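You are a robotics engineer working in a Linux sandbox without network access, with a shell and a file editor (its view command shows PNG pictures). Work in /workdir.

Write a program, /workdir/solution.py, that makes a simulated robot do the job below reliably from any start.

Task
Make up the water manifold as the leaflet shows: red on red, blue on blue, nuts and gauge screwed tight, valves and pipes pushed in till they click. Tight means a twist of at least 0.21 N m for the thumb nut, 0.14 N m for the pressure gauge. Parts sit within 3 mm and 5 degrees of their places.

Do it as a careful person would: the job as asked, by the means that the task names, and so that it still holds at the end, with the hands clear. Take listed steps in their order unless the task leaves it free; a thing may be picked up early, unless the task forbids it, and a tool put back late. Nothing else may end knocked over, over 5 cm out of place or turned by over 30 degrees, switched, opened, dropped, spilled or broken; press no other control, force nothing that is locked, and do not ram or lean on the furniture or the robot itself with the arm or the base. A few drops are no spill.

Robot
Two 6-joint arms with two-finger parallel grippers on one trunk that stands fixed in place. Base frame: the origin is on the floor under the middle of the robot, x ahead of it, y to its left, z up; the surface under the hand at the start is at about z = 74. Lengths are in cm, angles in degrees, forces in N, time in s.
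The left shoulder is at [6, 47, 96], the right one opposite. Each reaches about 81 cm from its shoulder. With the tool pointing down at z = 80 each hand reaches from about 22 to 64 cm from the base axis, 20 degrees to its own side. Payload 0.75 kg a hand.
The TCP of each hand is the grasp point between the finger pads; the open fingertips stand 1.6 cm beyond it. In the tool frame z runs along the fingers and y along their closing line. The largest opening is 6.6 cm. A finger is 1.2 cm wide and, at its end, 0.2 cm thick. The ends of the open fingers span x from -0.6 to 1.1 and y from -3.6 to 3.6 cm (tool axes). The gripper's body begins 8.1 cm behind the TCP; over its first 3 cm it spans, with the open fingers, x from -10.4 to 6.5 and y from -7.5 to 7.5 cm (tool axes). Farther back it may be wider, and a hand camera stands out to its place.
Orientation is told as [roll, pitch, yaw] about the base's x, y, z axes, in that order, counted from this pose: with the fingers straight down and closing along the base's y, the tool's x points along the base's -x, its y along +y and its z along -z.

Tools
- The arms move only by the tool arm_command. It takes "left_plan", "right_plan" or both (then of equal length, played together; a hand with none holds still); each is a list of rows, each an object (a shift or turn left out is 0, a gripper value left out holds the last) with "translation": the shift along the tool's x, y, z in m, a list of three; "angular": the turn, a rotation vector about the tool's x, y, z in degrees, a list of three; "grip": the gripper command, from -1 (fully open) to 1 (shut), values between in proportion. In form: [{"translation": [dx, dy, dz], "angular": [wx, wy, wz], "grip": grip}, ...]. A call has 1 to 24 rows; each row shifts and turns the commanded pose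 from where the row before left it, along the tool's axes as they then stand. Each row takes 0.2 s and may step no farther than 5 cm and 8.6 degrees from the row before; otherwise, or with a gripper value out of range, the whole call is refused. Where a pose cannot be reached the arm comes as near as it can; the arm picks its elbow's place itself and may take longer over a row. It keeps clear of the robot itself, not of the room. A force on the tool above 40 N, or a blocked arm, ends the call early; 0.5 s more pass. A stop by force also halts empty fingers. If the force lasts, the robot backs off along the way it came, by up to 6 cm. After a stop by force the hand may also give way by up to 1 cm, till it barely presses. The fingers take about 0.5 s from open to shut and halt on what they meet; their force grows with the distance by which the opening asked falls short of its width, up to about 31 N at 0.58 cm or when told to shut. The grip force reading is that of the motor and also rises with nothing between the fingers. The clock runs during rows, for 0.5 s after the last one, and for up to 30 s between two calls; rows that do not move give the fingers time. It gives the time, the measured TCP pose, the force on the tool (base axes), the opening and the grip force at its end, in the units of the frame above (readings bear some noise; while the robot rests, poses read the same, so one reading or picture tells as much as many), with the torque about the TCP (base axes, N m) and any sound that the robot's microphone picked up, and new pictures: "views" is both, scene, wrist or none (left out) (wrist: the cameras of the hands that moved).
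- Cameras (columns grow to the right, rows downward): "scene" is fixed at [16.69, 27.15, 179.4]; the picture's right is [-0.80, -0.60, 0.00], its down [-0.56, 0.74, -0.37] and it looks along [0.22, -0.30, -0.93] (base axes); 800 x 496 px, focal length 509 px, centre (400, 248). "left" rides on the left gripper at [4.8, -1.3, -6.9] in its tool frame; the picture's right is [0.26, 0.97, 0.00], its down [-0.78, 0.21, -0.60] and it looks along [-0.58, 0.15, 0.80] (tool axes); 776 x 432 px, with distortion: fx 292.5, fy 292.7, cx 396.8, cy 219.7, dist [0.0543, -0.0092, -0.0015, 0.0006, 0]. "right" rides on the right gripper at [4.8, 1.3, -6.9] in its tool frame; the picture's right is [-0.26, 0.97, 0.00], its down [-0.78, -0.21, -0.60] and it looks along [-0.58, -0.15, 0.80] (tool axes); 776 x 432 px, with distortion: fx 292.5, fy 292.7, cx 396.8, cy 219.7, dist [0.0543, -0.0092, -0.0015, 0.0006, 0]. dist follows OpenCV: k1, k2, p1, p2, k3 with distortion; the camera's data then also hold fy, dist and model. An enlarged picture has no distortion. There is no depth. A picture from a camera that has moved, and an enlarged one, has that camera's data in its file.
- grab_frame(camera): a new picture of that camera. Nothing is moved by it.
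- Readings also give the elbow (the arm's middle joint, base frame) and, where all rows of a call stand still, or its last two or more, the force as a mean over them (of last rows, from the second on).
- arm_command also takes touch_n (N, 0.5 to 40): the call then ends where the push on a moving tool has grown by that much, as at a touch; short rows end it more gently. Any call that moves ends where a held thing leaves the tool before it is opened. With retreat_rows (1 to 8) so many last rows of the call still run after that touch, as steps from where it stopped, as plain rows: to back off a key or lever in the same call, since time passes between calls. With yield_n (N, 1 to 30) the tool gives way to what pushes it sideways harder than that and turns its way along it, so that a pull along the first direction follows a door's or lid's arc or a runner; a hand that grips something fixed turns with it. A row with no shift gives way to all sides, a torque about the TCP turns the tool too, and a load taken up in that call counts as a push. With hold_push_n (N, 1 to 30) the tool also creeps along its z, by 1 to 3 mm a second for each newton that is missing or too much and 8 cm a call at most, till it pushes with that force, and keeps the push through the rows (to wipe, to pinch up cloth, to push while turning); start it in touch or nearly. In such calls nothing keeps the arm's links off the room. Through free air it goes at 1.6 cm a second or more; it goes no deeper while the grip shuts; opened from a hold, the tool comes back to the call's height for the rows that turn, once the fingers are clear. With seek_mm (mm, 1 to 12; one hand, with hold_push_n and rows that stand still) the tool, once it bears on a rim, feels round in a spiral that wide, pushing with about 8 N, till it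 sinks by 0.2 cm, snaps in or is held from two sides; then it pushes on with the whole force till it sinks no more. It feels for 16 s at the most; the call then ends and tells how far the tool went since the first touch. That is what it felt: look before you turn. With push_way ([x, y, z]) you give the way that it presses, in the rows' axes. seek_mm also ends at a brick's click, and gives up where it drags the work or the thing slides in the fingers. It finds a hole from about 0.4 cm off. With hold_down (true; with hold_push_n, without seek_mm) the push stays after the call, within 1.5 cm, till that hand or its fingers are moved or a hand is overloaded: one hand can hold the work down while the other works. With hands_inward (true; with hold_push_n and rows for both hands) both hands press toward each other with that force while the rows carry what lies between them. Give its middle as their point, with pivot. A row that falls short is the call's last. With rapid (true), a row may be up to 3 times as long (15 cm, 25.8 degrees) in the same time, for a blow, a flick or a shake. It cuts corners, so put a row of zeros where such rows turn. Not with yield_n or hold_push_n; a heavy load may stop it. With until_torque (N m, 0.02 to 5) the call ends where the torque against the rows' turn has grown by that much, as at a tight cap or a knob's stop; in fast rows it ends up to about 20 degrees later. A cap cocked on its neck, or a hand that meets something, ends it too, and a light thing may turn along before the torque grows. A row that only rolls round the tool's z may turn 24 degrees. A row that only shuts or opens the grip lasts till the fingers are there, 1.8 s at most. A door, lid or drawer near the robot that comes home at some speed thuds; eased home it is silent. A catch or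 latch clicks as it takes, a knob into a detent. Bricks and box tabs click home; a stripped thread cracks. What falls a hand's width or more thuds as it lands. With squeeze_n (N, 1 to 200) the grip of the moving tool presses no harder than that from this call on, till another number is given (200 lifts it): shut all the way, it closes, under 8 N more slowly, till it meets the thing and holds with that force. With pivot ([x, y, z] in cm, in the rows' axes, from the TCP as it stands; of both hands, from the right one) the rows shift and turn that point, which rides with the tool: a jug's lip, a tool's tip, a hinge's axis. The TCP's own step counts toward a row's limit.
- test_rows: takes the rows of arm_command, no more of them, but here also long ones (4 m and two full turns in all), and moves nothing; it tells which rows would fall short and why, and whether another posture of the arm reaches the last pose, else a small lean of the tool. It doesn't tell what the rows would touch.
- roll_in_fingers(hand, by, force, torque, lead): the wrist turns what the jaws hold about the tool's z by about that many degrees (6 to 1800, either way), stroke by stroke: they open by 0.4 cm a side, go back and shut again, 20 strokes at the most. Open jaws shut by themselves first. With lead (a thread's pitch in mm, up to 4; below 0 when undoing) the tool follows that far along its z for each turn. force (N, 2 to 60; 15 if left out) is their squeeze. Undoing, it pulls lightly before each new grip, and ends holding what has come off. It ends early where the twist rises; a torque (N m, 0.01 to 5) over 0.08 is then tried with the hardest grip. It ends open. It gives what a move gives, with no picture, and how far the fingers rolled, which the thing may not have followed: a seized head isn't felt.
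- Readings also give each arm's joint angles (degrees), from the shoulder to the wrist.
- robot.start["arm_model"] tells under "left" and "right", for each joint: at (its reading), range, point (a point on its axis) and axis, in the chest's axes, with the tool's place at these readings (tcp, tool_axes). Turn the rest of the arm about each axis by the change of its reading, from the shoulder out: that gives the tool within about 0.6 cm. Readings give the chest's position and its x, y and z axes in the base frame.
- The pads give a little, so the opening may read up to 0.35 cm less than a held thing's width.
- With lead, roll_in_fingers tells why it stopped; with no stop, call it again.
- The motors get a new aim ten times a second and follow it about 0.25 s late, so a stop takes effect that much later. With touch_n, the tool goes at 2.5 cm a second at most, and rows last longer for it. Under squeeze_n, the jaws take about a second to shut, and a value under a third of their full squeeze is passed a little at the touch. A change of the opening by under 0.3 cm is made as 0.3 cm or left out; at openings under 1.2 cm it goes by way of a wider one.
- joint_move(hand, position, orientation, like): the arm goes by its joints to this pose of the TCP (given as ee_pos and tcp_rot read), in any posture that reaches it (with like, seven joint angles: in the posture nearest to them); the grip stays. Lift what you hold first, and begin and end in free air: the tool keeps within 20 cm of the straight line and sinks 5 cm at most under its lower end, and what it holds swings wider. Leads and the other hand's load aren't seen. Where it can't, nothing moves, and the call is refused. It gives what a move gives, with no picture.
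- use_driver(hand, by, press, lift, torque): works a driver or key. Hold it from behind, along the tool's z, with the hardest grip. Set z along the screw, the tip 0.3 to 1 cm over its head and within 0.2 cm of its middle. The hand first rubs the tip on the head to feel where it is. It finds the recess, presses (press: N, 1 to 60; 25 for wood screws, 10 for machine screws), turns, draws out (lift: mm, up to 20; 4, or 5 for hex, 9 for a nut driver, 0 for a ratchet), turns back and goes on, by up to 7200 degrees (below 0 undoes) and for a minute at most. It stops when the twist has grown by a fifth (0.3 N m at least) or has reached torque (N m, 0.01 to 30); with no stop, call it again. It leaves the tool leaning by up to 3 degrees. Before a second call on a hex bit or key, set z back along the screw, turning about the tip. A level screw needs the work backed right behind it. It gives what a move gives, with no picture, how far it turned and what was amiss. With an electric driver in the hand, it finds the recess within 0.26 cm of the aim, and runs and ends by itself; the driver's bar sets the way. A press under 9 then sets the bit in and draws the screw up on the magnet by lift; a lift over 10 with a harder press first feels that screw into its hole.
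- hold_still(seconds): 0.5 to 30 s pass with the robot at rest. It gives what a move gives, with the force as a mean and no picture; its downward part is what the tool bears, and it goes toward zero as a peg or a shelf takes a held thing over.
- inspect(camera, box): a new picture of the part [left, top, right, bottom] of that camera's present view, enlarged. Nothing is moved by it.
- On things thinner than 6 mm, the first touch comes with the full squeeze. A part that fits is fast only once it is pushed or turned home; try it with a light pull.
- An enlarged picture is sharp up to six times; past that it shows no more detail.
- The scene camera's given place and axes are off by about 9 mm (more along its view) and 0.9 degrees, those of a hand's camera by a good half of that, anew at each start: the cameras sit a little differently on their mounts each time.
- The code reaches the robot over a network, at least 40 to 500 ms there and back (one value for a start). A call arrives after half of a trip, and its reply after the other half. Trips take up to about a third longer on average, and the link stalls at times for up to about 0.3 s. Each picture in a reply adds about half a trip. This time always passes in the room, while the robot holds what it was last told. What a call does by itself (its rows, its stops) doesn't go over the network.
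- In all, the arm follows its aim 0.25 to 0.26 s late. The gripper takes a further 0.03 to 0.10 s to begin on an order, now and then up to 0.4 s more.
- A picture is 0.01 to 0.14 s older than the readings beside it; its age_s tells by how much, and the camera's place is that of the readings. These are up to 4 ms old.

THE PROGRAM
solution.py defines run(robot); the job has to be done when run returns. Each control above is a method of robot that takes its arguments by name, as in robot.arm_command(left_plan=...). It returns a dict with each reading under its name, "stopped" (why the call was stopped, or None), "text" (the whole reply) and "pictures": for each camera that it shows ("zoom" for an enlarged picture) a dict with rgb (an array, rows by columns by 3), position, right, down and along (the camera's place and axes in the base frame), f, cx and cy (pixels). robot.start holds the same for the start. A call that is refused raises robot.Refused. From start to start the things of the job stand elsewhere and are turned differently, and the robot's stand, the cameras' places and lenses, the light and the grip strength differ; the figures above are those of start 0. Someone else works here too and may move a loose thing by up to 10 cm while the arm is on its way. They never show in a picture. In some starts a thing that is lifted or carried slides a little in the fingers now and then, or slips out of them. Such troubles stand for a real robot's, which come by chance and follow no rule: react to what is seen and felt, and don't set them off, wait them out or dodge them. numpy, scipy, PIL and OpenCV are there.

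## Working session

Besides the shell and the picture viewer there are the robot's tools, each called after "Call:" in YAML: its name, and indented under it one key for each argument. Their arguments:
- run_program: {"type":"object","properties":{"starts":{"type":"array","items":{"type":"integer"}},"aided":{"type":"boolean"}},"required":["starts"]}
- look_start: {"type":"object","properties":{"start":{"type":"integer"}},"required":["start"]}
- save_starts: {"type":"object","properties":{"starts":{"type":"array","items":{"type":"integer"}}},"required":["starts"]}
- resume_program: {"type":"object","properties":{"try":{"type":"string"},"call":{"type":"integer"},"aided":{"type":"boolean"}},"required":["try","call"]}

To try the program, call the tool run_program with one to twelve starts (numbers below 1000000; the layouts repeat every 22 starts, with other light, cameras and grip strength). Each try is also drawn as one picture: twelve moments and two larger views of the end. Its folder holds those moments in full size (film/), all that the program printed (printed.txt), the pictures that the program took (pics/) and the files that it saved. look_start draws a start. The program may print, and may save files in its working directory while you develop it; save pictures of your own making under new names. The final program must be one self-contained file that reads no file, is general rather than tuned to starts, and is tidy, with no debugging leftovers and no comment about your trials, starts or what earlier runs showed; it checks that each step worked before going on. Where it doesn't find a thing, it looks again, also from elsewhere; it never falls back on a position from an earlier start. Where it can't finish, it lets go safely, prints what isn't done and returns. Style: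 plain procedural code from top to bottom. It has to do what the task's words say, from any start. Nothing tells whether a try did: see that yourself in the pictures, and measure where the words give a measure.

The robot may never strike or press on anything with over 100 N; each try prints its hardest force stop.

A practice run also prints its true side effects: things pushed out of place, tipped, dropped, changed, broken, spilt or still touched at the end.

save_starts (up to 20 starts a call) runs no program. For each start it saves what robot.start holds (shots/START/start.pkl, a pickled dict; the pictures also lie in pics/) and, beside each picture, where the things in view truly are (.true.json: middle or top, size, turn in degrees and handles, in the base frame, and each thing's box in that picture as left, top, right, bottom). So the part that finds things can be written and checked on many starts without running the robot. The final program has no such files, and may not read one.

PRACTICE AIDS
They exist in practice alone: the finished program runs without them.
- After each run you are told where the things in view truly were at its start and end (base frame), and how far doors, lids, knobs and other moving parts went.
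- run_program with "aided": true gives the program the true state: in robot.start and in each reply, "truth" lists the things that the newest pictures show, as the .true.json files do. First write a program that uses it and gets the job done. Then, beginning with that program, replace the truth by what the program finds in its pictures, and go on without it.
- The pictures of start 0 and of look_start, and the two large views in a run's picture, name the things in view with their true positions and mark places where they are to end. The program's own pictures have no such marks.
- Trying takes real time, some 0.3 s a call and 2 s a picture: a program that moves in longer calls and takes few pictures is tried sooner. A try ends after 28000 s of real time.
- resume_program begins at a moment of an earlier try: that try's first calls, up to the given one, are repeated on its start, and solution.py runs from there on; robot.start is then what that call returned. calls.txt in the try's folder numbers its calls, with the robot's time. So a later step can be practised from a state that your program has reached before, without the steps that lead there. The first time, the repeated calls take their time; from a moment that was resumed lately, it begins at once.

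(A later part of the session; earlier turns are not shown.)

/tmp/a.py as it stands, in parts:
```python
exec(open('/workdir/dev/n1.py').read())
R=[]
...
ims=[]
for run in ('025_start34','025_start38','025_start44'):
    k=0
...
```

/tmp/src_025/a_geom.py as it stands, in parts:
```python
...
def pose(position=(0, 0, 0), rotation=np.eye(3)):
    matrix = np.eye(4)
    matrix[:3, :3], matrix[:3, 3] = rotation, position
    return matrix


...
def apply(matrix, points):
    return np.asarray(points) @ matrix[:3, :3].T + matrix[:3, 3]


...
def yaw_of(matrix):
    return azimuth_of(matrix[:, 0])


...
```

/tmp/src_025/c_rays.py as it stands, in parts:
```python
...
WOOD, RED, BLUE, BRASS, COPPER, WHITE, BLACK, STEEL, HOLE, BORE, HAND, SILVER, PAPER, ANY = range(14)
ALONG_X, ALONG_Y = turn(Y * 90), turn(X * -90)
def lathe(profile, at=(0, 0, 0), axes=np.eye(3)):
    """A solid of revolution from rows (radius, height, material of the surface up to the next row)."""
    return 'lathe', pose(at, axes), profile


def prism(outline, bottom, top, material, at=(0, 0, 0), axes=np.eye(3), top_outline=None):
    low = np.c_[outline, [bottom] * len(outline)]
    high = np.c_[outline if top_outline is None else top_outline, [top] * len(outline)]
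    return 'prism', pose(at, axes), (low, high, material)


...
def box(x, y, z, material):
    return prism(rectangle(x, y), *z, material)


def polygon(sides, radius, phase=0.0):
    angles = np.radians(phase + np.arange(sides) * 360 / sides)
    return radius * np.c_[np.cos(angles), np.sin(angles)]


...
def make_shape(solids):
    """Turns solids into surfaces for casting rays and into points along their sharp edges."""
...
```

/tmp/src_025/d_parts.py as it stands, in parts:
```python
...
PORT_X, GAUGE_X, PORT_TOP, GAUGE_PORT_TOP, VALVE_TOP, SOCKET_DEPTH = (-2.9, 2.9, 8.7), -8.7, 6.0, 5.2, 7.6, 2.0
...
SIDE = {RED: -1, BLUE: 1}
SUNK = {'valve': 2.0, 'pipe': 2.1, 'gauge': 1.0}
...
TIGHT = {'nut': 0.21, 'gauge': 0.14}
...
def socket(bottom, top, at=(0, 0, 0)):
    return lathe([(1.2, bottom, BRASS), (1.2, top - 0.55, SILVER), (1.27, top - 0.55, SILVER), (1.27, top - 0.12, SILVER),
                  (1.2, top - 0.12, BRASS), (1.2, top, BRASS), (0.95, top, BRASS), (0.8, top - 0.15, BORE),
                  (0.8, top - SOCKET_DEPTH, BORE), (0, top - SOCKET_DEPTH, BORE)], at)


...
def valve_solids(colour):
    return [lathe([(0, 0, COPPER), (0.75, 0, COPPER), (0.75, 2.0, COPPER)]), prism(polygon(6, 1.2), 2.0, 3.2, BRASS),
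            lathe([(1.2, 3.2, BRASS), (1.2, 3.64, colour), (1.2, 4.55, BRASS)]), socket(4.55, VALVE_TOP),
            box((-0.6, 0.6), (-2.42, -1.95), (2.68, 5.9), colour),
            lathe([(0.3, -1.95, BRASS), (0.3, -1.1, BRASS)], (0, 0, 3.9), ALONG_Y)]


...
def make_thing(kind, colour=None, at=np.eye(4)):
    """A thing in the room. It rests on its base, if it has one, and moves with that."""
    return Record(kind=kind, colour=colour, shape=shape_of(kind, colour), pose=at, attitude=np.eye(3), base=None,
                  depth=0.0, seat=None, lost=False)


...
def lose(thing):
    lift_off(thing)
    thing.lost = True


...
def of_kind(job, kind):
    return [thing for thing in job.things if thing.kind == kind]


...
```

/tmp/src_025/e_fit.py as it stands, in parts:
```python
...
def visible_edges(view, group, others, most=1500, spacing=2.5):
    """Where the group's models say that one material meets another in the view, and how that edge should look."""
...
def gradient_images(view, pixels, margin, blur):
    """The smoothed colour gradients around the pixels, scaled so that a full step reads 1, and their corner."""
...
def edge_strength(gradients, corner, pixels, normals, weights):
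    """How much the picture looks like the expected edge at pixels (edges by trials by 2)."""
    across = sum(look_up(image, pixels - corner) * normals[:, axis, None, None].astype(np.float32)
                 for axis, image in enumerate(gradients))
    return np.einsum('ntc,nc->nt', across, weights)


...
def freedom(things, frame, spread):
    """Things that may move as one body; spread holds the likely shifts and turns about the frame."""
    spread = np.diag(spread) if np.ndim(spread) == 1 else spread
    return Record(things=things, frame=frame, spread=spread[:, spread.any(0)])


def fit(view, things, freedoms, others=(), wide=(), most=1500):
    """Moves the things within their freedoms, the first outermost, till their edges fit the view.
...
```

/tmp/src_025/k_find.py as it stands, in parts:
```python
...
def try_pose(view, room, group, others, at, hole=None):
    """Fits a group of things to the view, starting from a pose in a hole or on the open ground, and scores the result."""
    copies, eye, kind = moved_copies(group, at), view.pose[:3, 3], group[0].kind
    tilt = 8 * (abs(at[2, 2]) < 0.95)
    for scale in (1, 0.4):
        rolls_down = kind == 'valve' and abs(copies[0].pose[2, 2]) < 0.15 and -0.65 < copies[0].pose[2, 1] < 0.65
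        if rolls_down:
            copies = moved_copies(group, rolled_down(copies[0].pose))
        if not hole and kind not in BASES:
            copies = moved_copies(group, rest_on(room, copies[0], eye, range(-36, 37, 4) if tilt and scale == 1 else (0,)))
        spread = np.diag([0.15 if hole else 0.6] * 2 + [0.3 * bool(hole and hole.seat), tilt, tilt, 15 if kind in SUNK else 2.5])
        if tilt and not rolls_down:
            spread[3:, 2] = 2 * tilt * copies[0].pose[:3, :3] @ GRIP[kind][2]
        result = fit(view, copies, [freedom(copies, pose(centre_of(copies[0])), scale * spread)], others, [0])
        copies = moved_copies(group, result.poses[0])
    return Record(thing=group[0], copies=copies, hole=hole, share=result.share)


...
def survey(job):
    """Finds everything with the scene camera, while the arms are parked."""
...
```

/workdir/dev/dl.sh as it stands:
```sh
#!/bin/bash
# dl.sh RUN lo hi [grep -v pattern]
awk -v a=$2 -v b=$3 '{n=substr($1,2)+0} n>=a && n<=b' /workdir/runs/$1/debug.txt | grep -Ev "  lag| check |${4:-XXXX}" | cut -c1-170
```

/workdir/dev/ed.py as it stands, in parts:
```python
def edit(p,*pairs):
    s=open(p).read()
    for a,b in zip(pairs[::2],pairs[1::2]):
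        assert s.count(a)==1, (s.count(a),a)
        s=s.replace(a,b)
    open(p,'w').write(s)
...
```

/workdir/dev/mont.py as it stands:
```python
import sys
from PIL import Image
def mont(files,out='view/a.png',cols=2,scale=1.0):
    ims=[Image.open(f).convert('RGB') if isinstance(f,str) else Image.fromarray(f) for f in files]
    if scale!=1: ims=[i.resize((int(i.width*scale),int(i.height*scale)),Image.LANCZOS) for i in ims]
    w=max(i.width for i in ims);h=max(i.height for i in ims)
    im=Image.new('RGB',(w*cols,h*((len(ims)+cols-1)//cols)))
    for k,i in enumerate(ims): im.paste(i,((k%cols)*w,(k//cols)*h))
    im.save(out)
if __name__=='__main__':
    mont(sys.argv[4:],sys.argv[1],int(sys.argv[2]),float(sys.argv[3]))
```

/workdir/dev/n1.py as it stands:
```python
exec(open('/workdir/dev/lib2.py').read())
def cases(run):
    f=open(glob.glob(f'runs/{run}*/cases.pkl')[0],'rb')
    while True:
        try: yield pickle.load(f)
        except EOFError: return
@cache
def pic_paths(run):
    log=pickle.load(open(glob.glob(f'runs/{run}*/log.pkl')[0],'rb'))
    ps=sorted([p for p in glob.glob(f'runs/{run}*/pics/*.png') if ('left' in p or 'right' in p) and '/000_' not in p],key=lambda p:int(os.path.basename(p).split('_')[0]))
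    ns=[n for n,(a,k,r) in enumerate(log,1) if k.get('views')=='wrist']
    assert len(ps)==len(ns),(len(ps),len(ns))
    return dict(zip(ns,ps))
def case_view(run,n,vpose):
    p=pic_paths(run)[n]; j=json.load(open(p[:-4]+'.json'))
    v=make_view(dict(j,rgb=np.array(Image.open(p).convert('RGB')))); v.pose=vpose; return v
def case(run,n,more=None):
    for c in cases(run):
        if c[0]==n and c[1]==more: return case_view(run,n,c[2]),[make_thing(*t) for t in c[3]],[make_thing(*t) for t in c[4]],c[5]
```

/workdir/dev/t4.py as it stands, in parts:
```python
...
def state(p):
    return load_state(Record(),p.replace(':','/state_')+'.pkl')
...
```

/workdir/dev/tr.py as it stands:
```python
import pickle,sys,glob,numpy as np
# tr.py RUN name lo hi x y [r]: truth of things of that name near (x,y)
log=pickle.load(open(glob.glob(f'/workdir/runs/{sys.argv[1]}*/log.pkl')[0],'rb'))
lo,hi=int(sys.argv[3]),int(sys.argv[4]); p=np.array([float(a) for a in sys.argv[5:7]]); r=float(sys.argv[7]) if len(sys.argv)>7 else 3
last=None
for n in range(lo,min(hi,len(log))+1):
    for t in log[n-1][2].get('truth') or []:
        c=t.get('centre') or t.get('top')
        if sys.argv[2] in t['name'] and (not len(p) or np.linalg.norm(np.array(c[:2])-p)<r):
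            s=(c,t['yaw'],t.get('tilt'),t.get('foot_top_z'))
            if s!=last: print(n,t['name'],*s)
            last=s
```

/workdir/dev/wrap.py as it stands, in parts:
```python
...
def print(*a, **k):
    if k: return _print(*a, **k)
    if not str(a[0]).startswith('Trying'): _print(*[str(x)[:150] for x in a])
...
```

```bash
cd /workdir && sed -n 1,94p src/e_fit.py | grep -n "def \|MODEL_FLAW" ; cat /tmp/a.py; cat > /tmp/h1.py <<'EOF'
exec(open('/workdir/dev/n1.py').read())
import random as R
sel=[]
for run in ['025_start34','025_start36','025_start38','025_start39','025_start40','025_start44']:
    cs=[c for c in cases(run) if c[1]=='h' and c[3][0][0]=='valve']
    R.Random(0).shuffle(cs)
    for c in cs[:14]:
        sel.append((case_view(run,c[0],c[2]),c[3][0],[make_thing(*t) for t in c[4]]))
print(len(sel))
def solids(colour,p):
    w,y0,y1,z0,z1,r,zs=p
    return [lathe([(0, 0, COPPER), (0.75, 0, COPPER), (0.75, 2.0, COPPER)]), prism(polygon(6, 1.2), 2.0, 3.2, BRASS),
            lathe([(1.2, 3.2, BRASS), (1.2, 3.64, colour), (1.2, 4.55, BRASS)]), socket(4.55, VALVE_TOP),
            box((-w, w), (y0, y1), (z0, z1), colour),
            lathe([(r, y1, BRASS), (r, -1.1, BRASS)], (0, 0, zs), ALONG_Y)]
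def score(p,show=False):
    sh={c:make_shape(solids(c,p)) for c in SIDE}
    tot=[];ys=[]
    for v,t,others in sel:
        part=make_thing(*t); part.shape=sh[part.colour]
        r=fit(v,[part],[freedom([part],pose(apply(part.pose,(0,0,6)),part.pose[:3,:3]),(0.1,0.1,0.15,1.5,1.5,5))],others,[])
        ys.append(yaw_of(inverse(part.pose)@r.poses[0]))
        part.pose=r.poses[0]
        e=visible_edges(v,[part],others,1500)
        g,c=gradient_images(v,e.pixels,8,1.2)
        s=np.clip(edge_strength(g,c,e.pixels[:,None],e.normals,e.weights)[:,0],-.1,.8)
        h=apply(inverse(part.pose),e.points)[:,1]<-1.3
        if h.sum()>5: tot.append(s[h].mean()+s[~h].mean())
    return np.mean(tot),np.mean(ys),np.std(ys)
p=np.array([0.6,-2.42,-1.95,2.68,5.9,0.3,3.9]); best=score(p); print(p,best,flush=True)
p[5]=0.45; best=score(p); print(p,best,flush=True)
for step in (0.05,0.025):
    for i in range(7):
        for sg in (1,-1):
            ok=False
            while True:
                q=p.copy(); q[i]+=sg*step; s=score(q)
                if s[0]>best[0]: p,best,ok=q,s,True; print(p.round(3),np.round(best,4),flush=True)
                else: break
            if ok: break
EOF
timeout 570 python3 /tmp/h1.py
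```

```text
11:MODEL_FLAW = 0.025
14:def colour_features(rgb):
24:def make_view(picture):
39:def project(view, points):
44:def pixel_rays(view, pixels):
48:def in_view(view, pixels, margin=3):
55:def look_up(image, pixels):
60:def visible_edges(view, group, others, most=1500, spacing=2.5):
75:    def beside(offset):
exec(open('/workdir/dev/n1.py').read())
R=[]
for f in glob.glob('runs/02[25]*/state_*.pkl'):
    job=pickle.load(open(f,'rb'))
    for a in job.arms:
        if a.held and a.held.kind=='valve':
            h=inverse(a.hold); R.append((round(azimuth_of(h[:3,1])%180),a.width,round(apply(h,PAD)[2],1)))
print(' '.join(f'{a}:{w}({z})' for a,w,z in sorted(R)))
# close-ups of handles
ims=[]
for run in ('025_start34','025_start38','025_start44'):
    k=0
    for c in cases(run):
        if c[1]=='h' and c[3][0][0]=='valve':
            k+=1
            if k%6!=2: continue
            v=case_view(run,c[0],c[2]); g=[make_thing(*t) for t in c[3]]; o=[make_thing(*t) for t in c[4]]
            im=overlay(v,g,o,3); u=project(v,apply(g[0].pose,(0,-1.2,5.2)))*3
            a=np.maximum(u-190,0).astype(int); ims.append(im[a[1]:a[1]+380,a[0]:a[0]+380])
sheet(ims[:12],4,380,380)
84
[ 0.6  -2.42 -1.95  2.68  5.9   0.3   3.9 ] (np.float32(0.8702216), np.float64(0.03152510619008485), np.float64(1.067737115257437))
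[ 0.6  -2.42 -1.95  2.68  5.9   0.45  3.9 ] (np.float32(0.87436235), np.float64(-0.22018318663916125), np.float64(1.367785170414481))
[ 0.6  -2.42 -1.9   2.68  5.9   0.45  3.9 ] [ 0.88 -0.25  1.54]
[ 0.6  -2.42 -1.9   2.68  5.9   0.5   3.9 ] [ 0.88 -0.24  1.52]
[ 0.6  -2.42 -1.9   2.68  5.9   0.5   3.95] [ 0.89 -0.27  1.53]
[ 0.6  -2.42 -1.9   2.68  5.9   0.5   4.  ] [ 0.89 -0.25  1.49]
[ 0.6  -2.42 -1.9   2.68  5.9   0.5   4.05] [ 0.9  -0.2   1.45]
[ 0.6  -2.42 -1.9   2.68  5.9   0.5   4.1 ] [ 0.9  -0.19  1.4 ]
[ 0.6  -2.4  -1.9   2.68  5.9   0.5   4.1 ] [ 0.9  -0.15  1.35]
[ 0.6  -2.4  -1.9   2.68  5.9   0.47  4.1 ] [ 0.91 -0.16  1.35]
[ 0.6  -2.4  -1.9   2.68  5.9   0.47  4.12] [ 0.91 -0.12  1.34]
```

```bash
cd /workdir && cat dev/lib2.py dev/t4.py dev/ed.py; for r in 37 39 40; do echo "== $r"; grep -n "trial nut\|SETBACK.*nut\|survey" runs/025_start$r*/debug.txt | cut -c1-170 | head -24; done
```

```text
import sys, pickle, json, glob, time, os
os.chdir('/workdir'); sys.path.insert(0,'/workdir/dev')
from PIL import Image
OFFLINE=1
for n in sorted(glob.glob('src/*.py'))+['dev/aid.py']: exec(compile(open(n).read(), n, 'exec'), globals())
from mont import mont
def truth_of(s):
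    tr=json.load(open(f'shots/{s}/pics/000_scene.true.json'))
    return tr if isinstance(tr,list) else [v for v in tr.values() if isinstance(v,list)][0]
class SurveyRobot:
    def __init__(s, n):
        s.d = pickle.load(open(glob.glob(f'runs/*_start{n}/survey.pkl')[-1], 'rb'))
        s.start = dict(pickle.load(open(f'shots/{n % 22}/start.pkl', 'rb')), pictures=dict(pickle.load(open(f'shots/{n % 22}/start.pkl', 'rb'))['pictures'], scene=s.d['scene']), truth=s.d['truth'])
    def grab_frame(s, camera): return {'pictures': {'scene': s.d['scene']}}
    def inspect(s, camera, box):
        return {'pictures': {'zoom': min(s.d['tiles'], key=lambda t: abs(t[0][0] - box[0]) + abs(t[0][1] - box[1]))[1]}}
def crop(view, im, points, pad=20):
    p = project(view, np.array(points, float)); a = np.maximum(p.min(0) - pad, 0).astype(int); b = (p.max(0) + pad).astype(int)
    return im[a[1]:b[1], a[0]:b[0]]
def sheet(ims, cols, w, h, path='view/a.png'):
    out = np.zeros((-(-len(ims) // cols) * h, cols * w, 3), np.uint8)
    for i, im in enumerate(ims):
        k = min(w / im.shape[1], h / im.shape[0]); im = cv2.resize(im, None, fx=k, fy=k, interpolation=cv2.INTER_AREA if k < 1 else cv2.INTER_CUBIC)[:h, :w]
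        out[i // cols * h:i // cols * h + im.shape[0], i % cols * w:i % cols * w + im.shape[1]] = im
    cv2.imwrite(path, out[..., ::-1])
exec(open('/workdir/dev/lib2.py').read())
if '-v' not in sys.argv: debug=lambda *a:None
say=lambda *a:print(*map(fmt,a))
def state(p):
    return load_state(Record(),p.replace(':','/state_')+'.pkl')
def why(job,part):
    room,g=room_without(job,part),grasps_of(part.kind,part.colour)
    holds=(g.spins[:,None]@g.tools).reshape(-1,4,4); tools=part.pose@holds
    print(name_of(part),part.pose[:3,3],'axis',part.pose[:3,2],'y',part.pose[:3,1])
    for arm in job.arms:
        j,left=true_joints(arm,tools); r=reach_costs(arm,tools); c=grasp_costs(room,arm,part,part.pose,holds)
        gaps=arm_clearance(room,arm,tools,opening_for(part.kind,holds)); own=own_clearance(part,part.pose,holds)
        print(' ',arm.name,'dist %.1f'%norm((centre_of(part)-arm.shoulder)[:2]),'az %.0f'%azimuth_of(centre_of(part)-arm.shoulder),'axis az %.0f'%azimuth_of(part.pose[:3,2]),'n',len(holds),'reachable',np.isfinite(r).sum(),'clear',((gaps>.1)&(own>.03)).sum(),'both',np.isfinite(c).sum(), 'best left of clear',left[(gaps>.1)&(own>.03)].max(initial=-99).round(1))
        for i in np.argsort(c)[:4]:
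            if np.isfinite(c[i]): print('    cost',c[i].round(1),'lean',angle_between(tools[i][:3,2],-Z).round(),'pad',apply(holds[i],PAD),'left',left[i].round(1))
def edit(p,*pairs):
    s=open(p).read()
    for a,b in zip(pairs[::2],pairs[1::2]):
        assert s.count(a)==1, (s.count(a),a)
        s=s.replace(a,b)
    open(p,'w').write(s)
def redo(p,start,end,new):
    s=open(p).read(); i=s.index(start); j=s.index(end,i+1) if end else len(s)
    open(p,'w').write(s[:i]+new+s[j:])
== 37
27:#12 5s == survey; lost []
196:#129 258s == survey; lost []
570:#363 754s == SETBACK the nut is not where it was
588:#378 766s trial nut True None 5.43 7.68 1.00 [57.53 34.99 77.51] [0.02 0.88 0.47]
589:#378 766s == survey; lost []
606:#389 793s == SETBACK the fingers missed the nut
625:#404 805s trial nut True None 6.32 8.32 1.00 [81.41 49.98 75.21] [0.05 0.91 0.41]
626:#404 805s == survey; lost []
627:#404 805s == SETBACK no way to carry the nut was found
644:#414 805s == survey; lost []
645:#414 805s == SETBACK no way to carry the nut was found
662:#424 805s == survey; lost []
663:#424 805s == SETBACK no way to carry the nut was found
680:#434 805s == survey; lost []
681:#434 805s == SETBACK no way to carry the nut was found
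698:#444 805s == survey; lost []
699:#444 805s == SETBACK no way to carry the nut was found
716:#454 805s == survey; lost []
717:#454 805s == SETBACK no way to carry the nut was found
734:#464 805s == survey; lost []
735:#464 805s == SETBACK no way to carry the nut was found
== 39
27:#12 6s == survey; lost []
162:#113 228s == survey; lost []
396:#244 469s == SETBACK the nut is not where it was
419:#259 481s trial nut True None 6.48 8.68 1.00 [ 56.05 -19.36  77.65] [0.02 0.93 0.37]
420:#259 481s == survey; lost []
493:#296 552s == SETBACK the nut is not where it was
516:#311 565s trial nut False None 7.06 8.88 0.41 [56.97 72.76 74.  ] [-0.  0.  1.]
517:#311 565s trial nut False None 7.06 8.88 0.40 [56.97 72.76 74.  ] [-0.  0.  1.]
518:#311 565s trial nut False None 6.27 7.56 0.44 [57.56 73.24 75.48] [-0.09  0.99  0.04]
519:#311 565s trial nut False None 5.96 7.40 0.40 [56.96 73.21 75.53] [0.01 1.   0.03]
520:#311 565s trial nut True None 3.47 5.56 0.85 [27.03 -6.75 75.47] [-0.43  0.9   0.05]
521:#311 565s == survey; lost []
1176:#739 1419s == survey; lost []
2014:#1171 2081s == survey; lost []
== 40
28:#12 6s == survey; lost []
191:#130 258s == survey; lost []
328:#210 387s == survey; lost []
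477:#292 533s == SETBACK the nut is not where it was
500:#307 544s trial nut True None 5.85 7.80 1.00 [55.7  38.07 76.4 ] [-0.  0.  1.]
501:#307 544s == survey; lost []
1162:#721 1380s == survey; lost []
2066:#1203 2191s == survey; lost []
```

```bash
cd /workdir && ls runs/025_start37*/pics | sed -n '1,8p;330,345p' | tr '\n' ' '; ls runs/025_start37*/ | tr '\n' ' '; grep -n "def load_state" -A12 dev/aid.py; dev/dl.sh 025_start39 259 296 | grep -v "lag\|settle\|look\|check" | cut -c1-150 | head -40
```

```text
000_left.json 000_left.png 000_right.json 000_right.png 000_scene.json 000_scene.png 004_scene.json 004_scene.png 478_zoom.png 479_zoom.json 479_zoom.png 480_scene.json 480_scene.png 481_zoom.json 481_zoom.png 482_zoom.json 482_zoom.png 483_zoom.json 483_zoom.png 484_zoom.json 484_zoom.png 485_zoom.json 485_zoom.png 486_zoom.json calls.txt cases.pkl debug.txt film film.png log.pkl pics printed.txt solution.py state_129.pkl state_152.pkl state_156.pkl state_187.pkl state_191.pkl state_215.pkl state_223.pkl state_247.pkl state_253.pkl state_282.pkl state_286.pkl state_32.pkl state_356.pkl state_378.pkl state_404.pkl state_414.pkl state_424.pkl state_434.pkl state_444.pkl state_454.pkl state_464.pkl state_55.pkl v0018.jpg v0020.jpg v0028.jpg v0030.jpg v0036.jpg v0041.jpg v0046.jpg v0048.jpg v0051.jpg v0052.jpg v0054.jpg v0059.jpg v0065.jpg v0070.jpg v0073.jpg v0077.jpg v0083.jpg v0088.jpg v0092.jpg v0094.jpg v0096.jpg v0098.jpg v0100.jpg v0102.jpg v0104.jpg v0106.jpg v0108.jpg v0110.jpg v0114.jpg v0132.jpg v0137.jpg v0142.jpg v0145.jpg v0147.jpg v0148.jpg v0150.jpg v0156.jpg v0162.jpg v0167.jpg v0173.jpg v0176.jpg v0179.jpg v0180.jpg v0182.jpg v0191.jpg v0195.jpg v0199.jpg v0204.jpg v0208.jpg v0210.jpg v0212.jpg v0214.jpg v0216.jpg v0223.jpg v0229.jpg v0232.jpg v0238.jpg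 v0240.jpg v0242.jpg v0243.jpg v0246.jpg v0248.jpg v0253.jpg v0259.jpg v0261.jpg v0263.jpg v0268.jpg v0272.jpg v0274.jpg v0275.jpg v0280.jpg v0282.jpg v0286.jpg v0290.jpg v0294.jpg v0299.jpg v0306.jpg v0312.jpg v0319.jpg v0326.jpg v0333.jpg v0340.jpg v0347.jpg v0356.jpg v0362.jpg v0363.jpg v0382.jpg v0386.jpg v0387.jpg 67:def load_state(robot, path):
68-    job = pickle.load(open('/workdir/runs/' + path, 'rb')); job.robot = robot; job.heard = ''
69-    robot.n = int(path.split('_')[-1][:-4])
70-    for t in job.things: t.shape = shape_of(t.kind, t.colour); t.pose = pose(t.pose[:3, 3], Rotation.from_matrix(t.pose[:3, :3]).as_matrix())
71-    for a in job.arms:
72-        if not hasattr(a, 'failures'): a.failures, a.target = [], None
73-        if not hasattr(a, 'lag_covariance'): a.lag_covariance = lag_doubt(.5); a.play = PLAY.copy()
74-    return job
#259 481s trial nut True None 6.48 8.68 1.00 [ 56.05 -19.36  77.65] [0.02 0.93 0.37]
#259 481s == survey; lost []
#259 481s == route nut right 26.89 [ 56.05 -19.36  77.65] lean 31.13
#263 500s   focus nut 78 0.47 [ 0.12  0.06 -0.09  3.65  4.01  0.21]
#264 501s   focus nut 88 0.89 [-0.01 -0.   -0.64 13.31 12.86  4.34]
#268 506s   focus nut 91 0.64 [ 0.05 -0.02 -0.05  1.22  1.11  0.37]
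#269 508s == route nut right 18.86 [ 56.21 -19.32  76.86] lean 12.75
#273 519s   focus nut 77 0.79 [-0.11  0.06 -0.11  0.5   2.06 -0.08]
#277 524s   focus nut 79 0.43 [-0.29  0.29  0.   -0.6   0.18 -0.33]
#278 524s   focus nut 79 0.62 [ 0.2  -0.25 -0.17 -5.22 -6.74  1.34]
#280 527s gripped 2.87 [ 0.03 -0.05 -0.14  0.1  -0.05  0.11]
#282 530s held 56 0.36 [-0.06 -0.   -0.06  0.01  0.28  0.01]
#282 530s held 67 0.46 [-0.43 -0.1   0.99 -0.13 -0.29  0.41]
#284 536s   focus board 558 0.93 [ 0.03  0.04 -0.   -0.    0.   -0.12]
#284 536s held 65 0.42 [ 0.   -0.02 -0.06  0.15  0.37 -0.07]
#284 536s held 60 0.48 [-0.2  -0.09 -0.09  1.61 10.45 -1.55]
#284 536s aim 1.10
#286 538s   focus board 557 0.87 [ 0.   -0.01  0.    0.   -0.    0.01]
#286 538s held 67 0.43 [ 0.05  0.   -0.01 -0.09 -2.19  0.02]
#286 538s held 63 0.49 [ 0.   -0.01 -0.04 -0.54  0.68 -0.55]
#286 538s aim 0.13
#287 540s   focus board 559 0.87 [-0.01 -0.01 -0.   -0.    0.    0.01]
#287 540s held 67 0.43 [ 0.05 -0.   -0.01 -0.07 -1.54  0.05]
#287 540s held 58 0.52 [ 0.15  0.04 -0.07 -0.49 -3.54 -0.47]
#287 540s aim 0.51
#289 542s   focus board 547 0.85 [ 0.03 -0.02 -0.    0.   -0.   -0.04]
#289 542s held 63 0.49 [-0.05 -0.01  0.03 -0.    0.16  0.04]
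#289 542s aim 0.07
#290 544s lower to 0.60 at 0.66 [-0.02 -0.05  0.06 -0.25  0.05 -0.16] [-0.05  1.36  0.57  0.43 -0.62 -0.56]
#291 545s   focus board 557 0.86 [-0.03 -0.03  0.   -0.   -0.    0.03]
#291 545s held 63 0.46 [ 0.   -0.01  0.01 -0.02 -0.12  0.07]
#291 545s sunk 0.77
#295 550s   focus board 553 0.78 [ 0.01  0.03  0.    0.    0.   -0.07]
#295 550s   focus nut 76 0.11 [ 0.14  0.68 -0.02 -0.   -0.   -0.  ]
#296 552s   focus board 545 0.80 [-0.01 -0.01 -0.    0.    0.    0.02]
#296 552s   focus nut 69 0.16 [-0.81  0.88 -0.01 -0.   -0.    0.  ]
#296 552s == SETBACK the nut is not where it was
```

```bash
cd /workdir && cat > dev/sv.py <<'EOF'
exec(open('/workdir/dev/t4.py').read())
class Replay:
    """replays the survey that ends at call `end`"""
    def __init__(s, run, end):
        d=glob.glob(f'runs/{run}*')[0]; log=pickle.load(open(d+'/log.pkl','rb'))
        ps=sorted([p for p in glob.glob(d+'/pics/*.png') if ('scene' in p or 'zoom' in p) and '/000_' not in p],key=lambda p:int(os.path.basename(p).split('_')[0]))
        ns=[n for n,(a,k,r) in enumerate(log,1) if a in ('grab_frame','inspect')]
        assert len(ps)==len(ns),(len(ps),len(ns))
        s.q=[p for n,p in zip(ns,ps) if n<=end][-10:]; s.n=end
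    def pic(s):
        p=s.q.pop(0); return dict(json.load(open(p[:-4]+'.json')),rgb=np.array(Image.open(p).convert('RGB')))
    def grab_frame(s,camera): return {'pictures':{'scene':s.pic()}}
    def inspect(s,camera,box): return {'pictures':{'zoom':s.pic()}}
EOF
python3 - <<'EOF'
import sys; sys.path.insert(0,'dev')
from ed import *
edit('src/k_find.py',"    tilt = 8 * (abs(at[2, 2]) < 0.95)\n","    tilt = 8 * (abs(at[2, 2]) < 0.95 and kind != 'nut')\n",
 "15 if kind in SUNK else 2.5])","15 if kind in (*SUNK, *TIGHT) else 2.5])")
edit('src/d_parts.py',"box((-0.6, 0.6), (-2.42, -1.95), (2.68, 5.9), colour)","box((-0.6, 0.6), (-2.4, -1.9), (2.68, 5.9), colour)",
 "lathe([(0.3, -1.95, BRASS), (0.3, -1.1, BRASS)], (0, 0, 3.9), ALONG_Y)","lathe([(0.47, -1.9, BRASS), (0.47, -1.1, BRASS)], (0, 0, 4.1), ALONG_Y)")
EOF
cat > /tmp/h2.py <<'EOF'
import sys; sys.argv.append('-v')
exec(open('/workdir/dev/sv.py').read())
debug=lambda *a: a[0]=='trial' and print(*map(fmt,a))
for run,st,end,near in (('025_start37',378,378,(57.5,35)),('025_start39',259,259,(56,-19.4)),('025_start40',307,307,(55.7,38)),('025_start39',311,311,(27,-6.7)),('025_start37',404,404,(81,50))):
    job=state(f'{run}:{st}'); job.robot=Replay(run,end)
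    lose(min(of_kind(job,'nut'),key=lambda t:norm(t.pose[:2,3]-near)))
    print(run,end); survey(job)
EOF
python3 /tmp/h2.py; python3 dev/tr.py 025_start39 nut 255 315 | tail -8
```

```text
025_start37 378
trial nut True None 5.40 8.20 0.88 [56.77 35.03 76.4 ] [-0.  0.  1.]
025_start39 259
trial nut True None 6.42 9.04 1.00 [ 55.58 -18.98  76.4 ] [-0. -0.  1.]
025_start40 307
trial nut True None 5.85 7.80 1.00 [55.71 38.07 76.4 ] [0. 0. 1.]
025_start39 311
trial nut False None 7.08 8.88 0.41 [56.97 72.77 74.  ] [-0.  0.  1.]
trial nut False None 7.07 8.88 0.41 [56.97 72.77 74.  ] [-0.  0.  1.]
trial nut False None 6.15 7.44 0.38 [57.49 73.25 75.51] [0. 1. 0.]
trial nut True None 3.46 5.68 0.88 [26.98 -6.77 75.51] [0. 1. 0.]
025_start37 404
trial nut True None 6.33 8.76 0.98 [80.88 49.61 74.  ] [ 0. -0.  1.]
255 thumb nut [58.8, 42.7, 77.2] -93.0 0 [76.4, 78.1]
```

```bash
cd /workdir && dev/dl.sh 025_start39 311 420 | grep "route\|focus nut\|held\|rested\|put\|SETB" | cut -c1-130 | head -32; python3 dev/tr.py 025_start39 nut 311 400 27 -7 6| tail -3
```

```text
#311 565s == route nut left 3.40 [58.32 43.28 76.4 ] lean 0.00
#315 579s   focus nut 84 1.00 [ 0.25  0.04  0.    0.   -0.    0.01]
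#321 586s   focus nut 88 0.98 [ 0.03  0.02  0.    0.   -0.    0.  ]
#325 590s held 72 1.00 [-0.22 -0.    0.02  0.    0.24  0.02]
#328 597s held 66 1.00 [ 0.02 -0.01 -0.05  0.03 -0.77  0.21]
#330 600s held 68 0.97 [ 0.01 -0.   -0.02  0.   -0.    0.02]
#331 601s held 71 1.00 [ 0.   -0.   -0.01  0.    0.11  0.  ]
#336 607s held 65 0.94 [-0.    0.    0.   -0.    0.18 -0.03]
#340 611s held 65 1.00 [-0.    0.   -0.02 -0.01 -0.14 -0.06]
#343 615s   focus nut 103 0.99 [ 0.   -0.03  0.11  0.    0.05  0.  ]
#350 632s   focus nut 84 1.00 [ 0.01 -0.    0.   -0.01 -0.01 -0.  ]
#356 648s   focus nut 86 0.94 [ 0.   -0.01 -0.02  0.01  0.01 -0.  ]
#363 664s   focus nut 85 1.00 [-0.   -0.   -0.02 -0.01  0.04  0.  ]
#369 681s   focus nut 86 1.00 [-0.   -0.01 -0.03  0.01 -0.04 -0.  ]
#376 698s   focus nut 88 0.97 [ 0.01 -0.   -0.02  0.01  0.02  0.  ]
#383 717s   focus nut 90 1.00 [-0.01 -0.   -0.04 -0.01  0.05 -0.  ]
#391 742s   focus nut 85 1.00 [ 0.   -0.   -0.    0.   -0.02 -0.  ]
#400 758s   focus nut 64 1.00 [-0.04  0.01  0.25 -0.01 -0.06  0.  ]
#400 758s == put nut True [-0.03  0.02  0.25 -0.03 -0.05  0.  ]
#400 758s == route nut right 99.72 [27.03 -6.75 75.47] lean 5.24
#406 779s   focus nut 145 0.86 [0.02 0.08 0.06 1.03 2.42 2.08]
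#410 784s   focus nut 152 0.86 [-0.04  0.02 -0.01 -0.13 -0.32  0.1 ]
#416 790s held 117 0.89 [-0.04  0.04 -0.02  0.48 -0.81  0.27]
#419 799s held 116 0.94 [-0.02 -0.    0.04 -0.06 -0.5   0.09]
```

```bash
cd /workdir && cat dev/ins.py | head -30; cat /tmp/s2.py; cat dev/t0.py; grep -n "front_line" src/*.py
```

```text
exec(open('/workdir/dev/lib2.py').read())
import re,collections
rows=[]
for d in sorted(sum([glob.glob(f'runs/{p}*') for p in sys.argv[1:]],[])):
    L=open(d+'/debug.txt').read().split('\n'); seq=[]
    states={int(f.split('_')[-1][:-4]):f for f in glob.glob(d+'/state_*.pkl')}
    for l in L:
        m=re.match(r'#(\d+) \S+ (lower|wiggle) to (\S+) at (\S+) \[(.*?)\]',l)
        if '== route' in l: seq=[]
        if m and float(m[3])>-0.4:
            seq.append((m[2][0],float(m[4])-float(m[3]),np.array(m[5].split(),float)))
        m=re.match(r'#(\d+) ',l)
        if m and int(m[1]) in states and seq:
            job=pickle.load(open(states.pop(int(m[1])),'rb'))
            for a in job.arms:
                if a.held:
                    cam=apply(inverse(a.hold),a.mount[:3,3])-Z*a.held.shape.high[2]
                    rows.append((a.held.kind,d[5:],int(m[1]),angle_between(cam,Z),angle_between(a.hold[:3,2],-Z),''.join(s[0] for s in seq),seq[0][2][:2],a.held.pose[2,3]>79))
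                    seq=[]
for kind in ('valve','pipe','nut','gauge','bar','header'):
    R=[r for r in rows if r[0]==kind]
    print(kind,len(R))
    for lo,hi in ((0,15),(15,25),(25,35),(35,50),(50,180)):
        print('  view',lo,hi,dict(collections.Counter(r[5] for r in R if lo<=r[3]<hi)))
for r in rows:
    if len(r[5])>2: print(*map(fmt,r))
exec(open('/workdir/dev/t0.py').read())
rnd=np.random.default_rng(0)
def drag_board(job,slides,r):
    board=r.part; n=0; worst=9; c=rnd.uniform(12,17)
    for _ in range(14):
        stretch=slides_ahead(slides,board,r.pocket)[2][:3]
        path=list(takewhile(lambda at: np.isfinite(grasp_costs(r.room,r.arm,board,at,r.hold[None])[0]), stretch))
        if not path: break
        p=POCKETS[r.pocket]
        for at in path:
            goal=apply(at,p)+np.r_[rnd.normal(0,.3,2),0]
            for k in range(20,0,-1):
                pin=apply(board.pose,p); v=(goal-pin)/k; l=pin-board.pose[:3,3]
                w=np.cross(l,v)[2]/(c*c+l@l); vc=v-w*np.cross(Z,l)
                board.pose=flat_pose(*(board.pose[:3,3]+vc),yaw_of(board.pose)+np.degrees(w))
                worst=min(worst,board_clearance(job,board.pose[None])[0])
        n+=1
    LINE.append(f'{r.arm.name[0].upper()}{r.pocket}x{n}(lean{angle_between(r.hold[:3,2],-Z):.0f} gap{worst:.1f} ->{yaw_of(board.pose):.0f})')
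approach=grip=open_and_rise=look_at=save_state=lambda *a:True
if '-v' not in sys.argv: say=lambda *a:None
def stow(job,parts):
    for p in parts: lose(p)
    return bool(parts)
for s in [int(a) for a in sys.argv[1:] if a!='-v']:
    job=load_job(s); board=of_kind(job,'board')[0]; t0=time.time(); LINE.clear()
    for a in job.arms: a.failures=[]
    p0=board.pose.copy(); place_board(job)
    print(s,p0[:2,3],round(yaw_of(p0)),'->',board.pose[:2,3],round(yaw_of(board.pose)),'cost %.0f gap %.1f'%(working_costs(job,board.pose[None])[0],board_clearance(job,board.pose[None])[0]),' '.join(LINE),'%.0fs'%(time.time()-t0),flush=True)
exec(open('/workdir/dev/lib2.py').read())
if '-v' not in sys.argv: debug=lambda *a:None
say=lambda *a:print(*map(fmt,a))
def load_job(s):
    job=Record(**pickle.load(open(f'/tmp/job{s}.pkl','rb')),robot=None)
    for t in job.things: t.shape=shape_of(t.kind,t.colour)
    for a in job.arms: a.failures,a.target=[],None
    job.seats=make_seats()
    return job
LINE=[]
src/k_find.py:191:    if centre_of(found)[0] < front_line(job) - 6:
src/k_find.py:221:def front_line(job):
src/k_find.py:268:        for spot in job.random.permutation(grid_over(front_line(job) + np.array([6, 28]), arm.side * np.array([0, 22, 44]), TABLE)):
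src/l_board.py:15:    return np.min([*gaps, corners[..., 0] - front_line(job) + 9], (0, 2))
src/l_board.py:63:    corner = np.array([front_line(job), np.mean([centre_of(tray)[1] for tray in of_kind(job, 'tray')]), 0])
```

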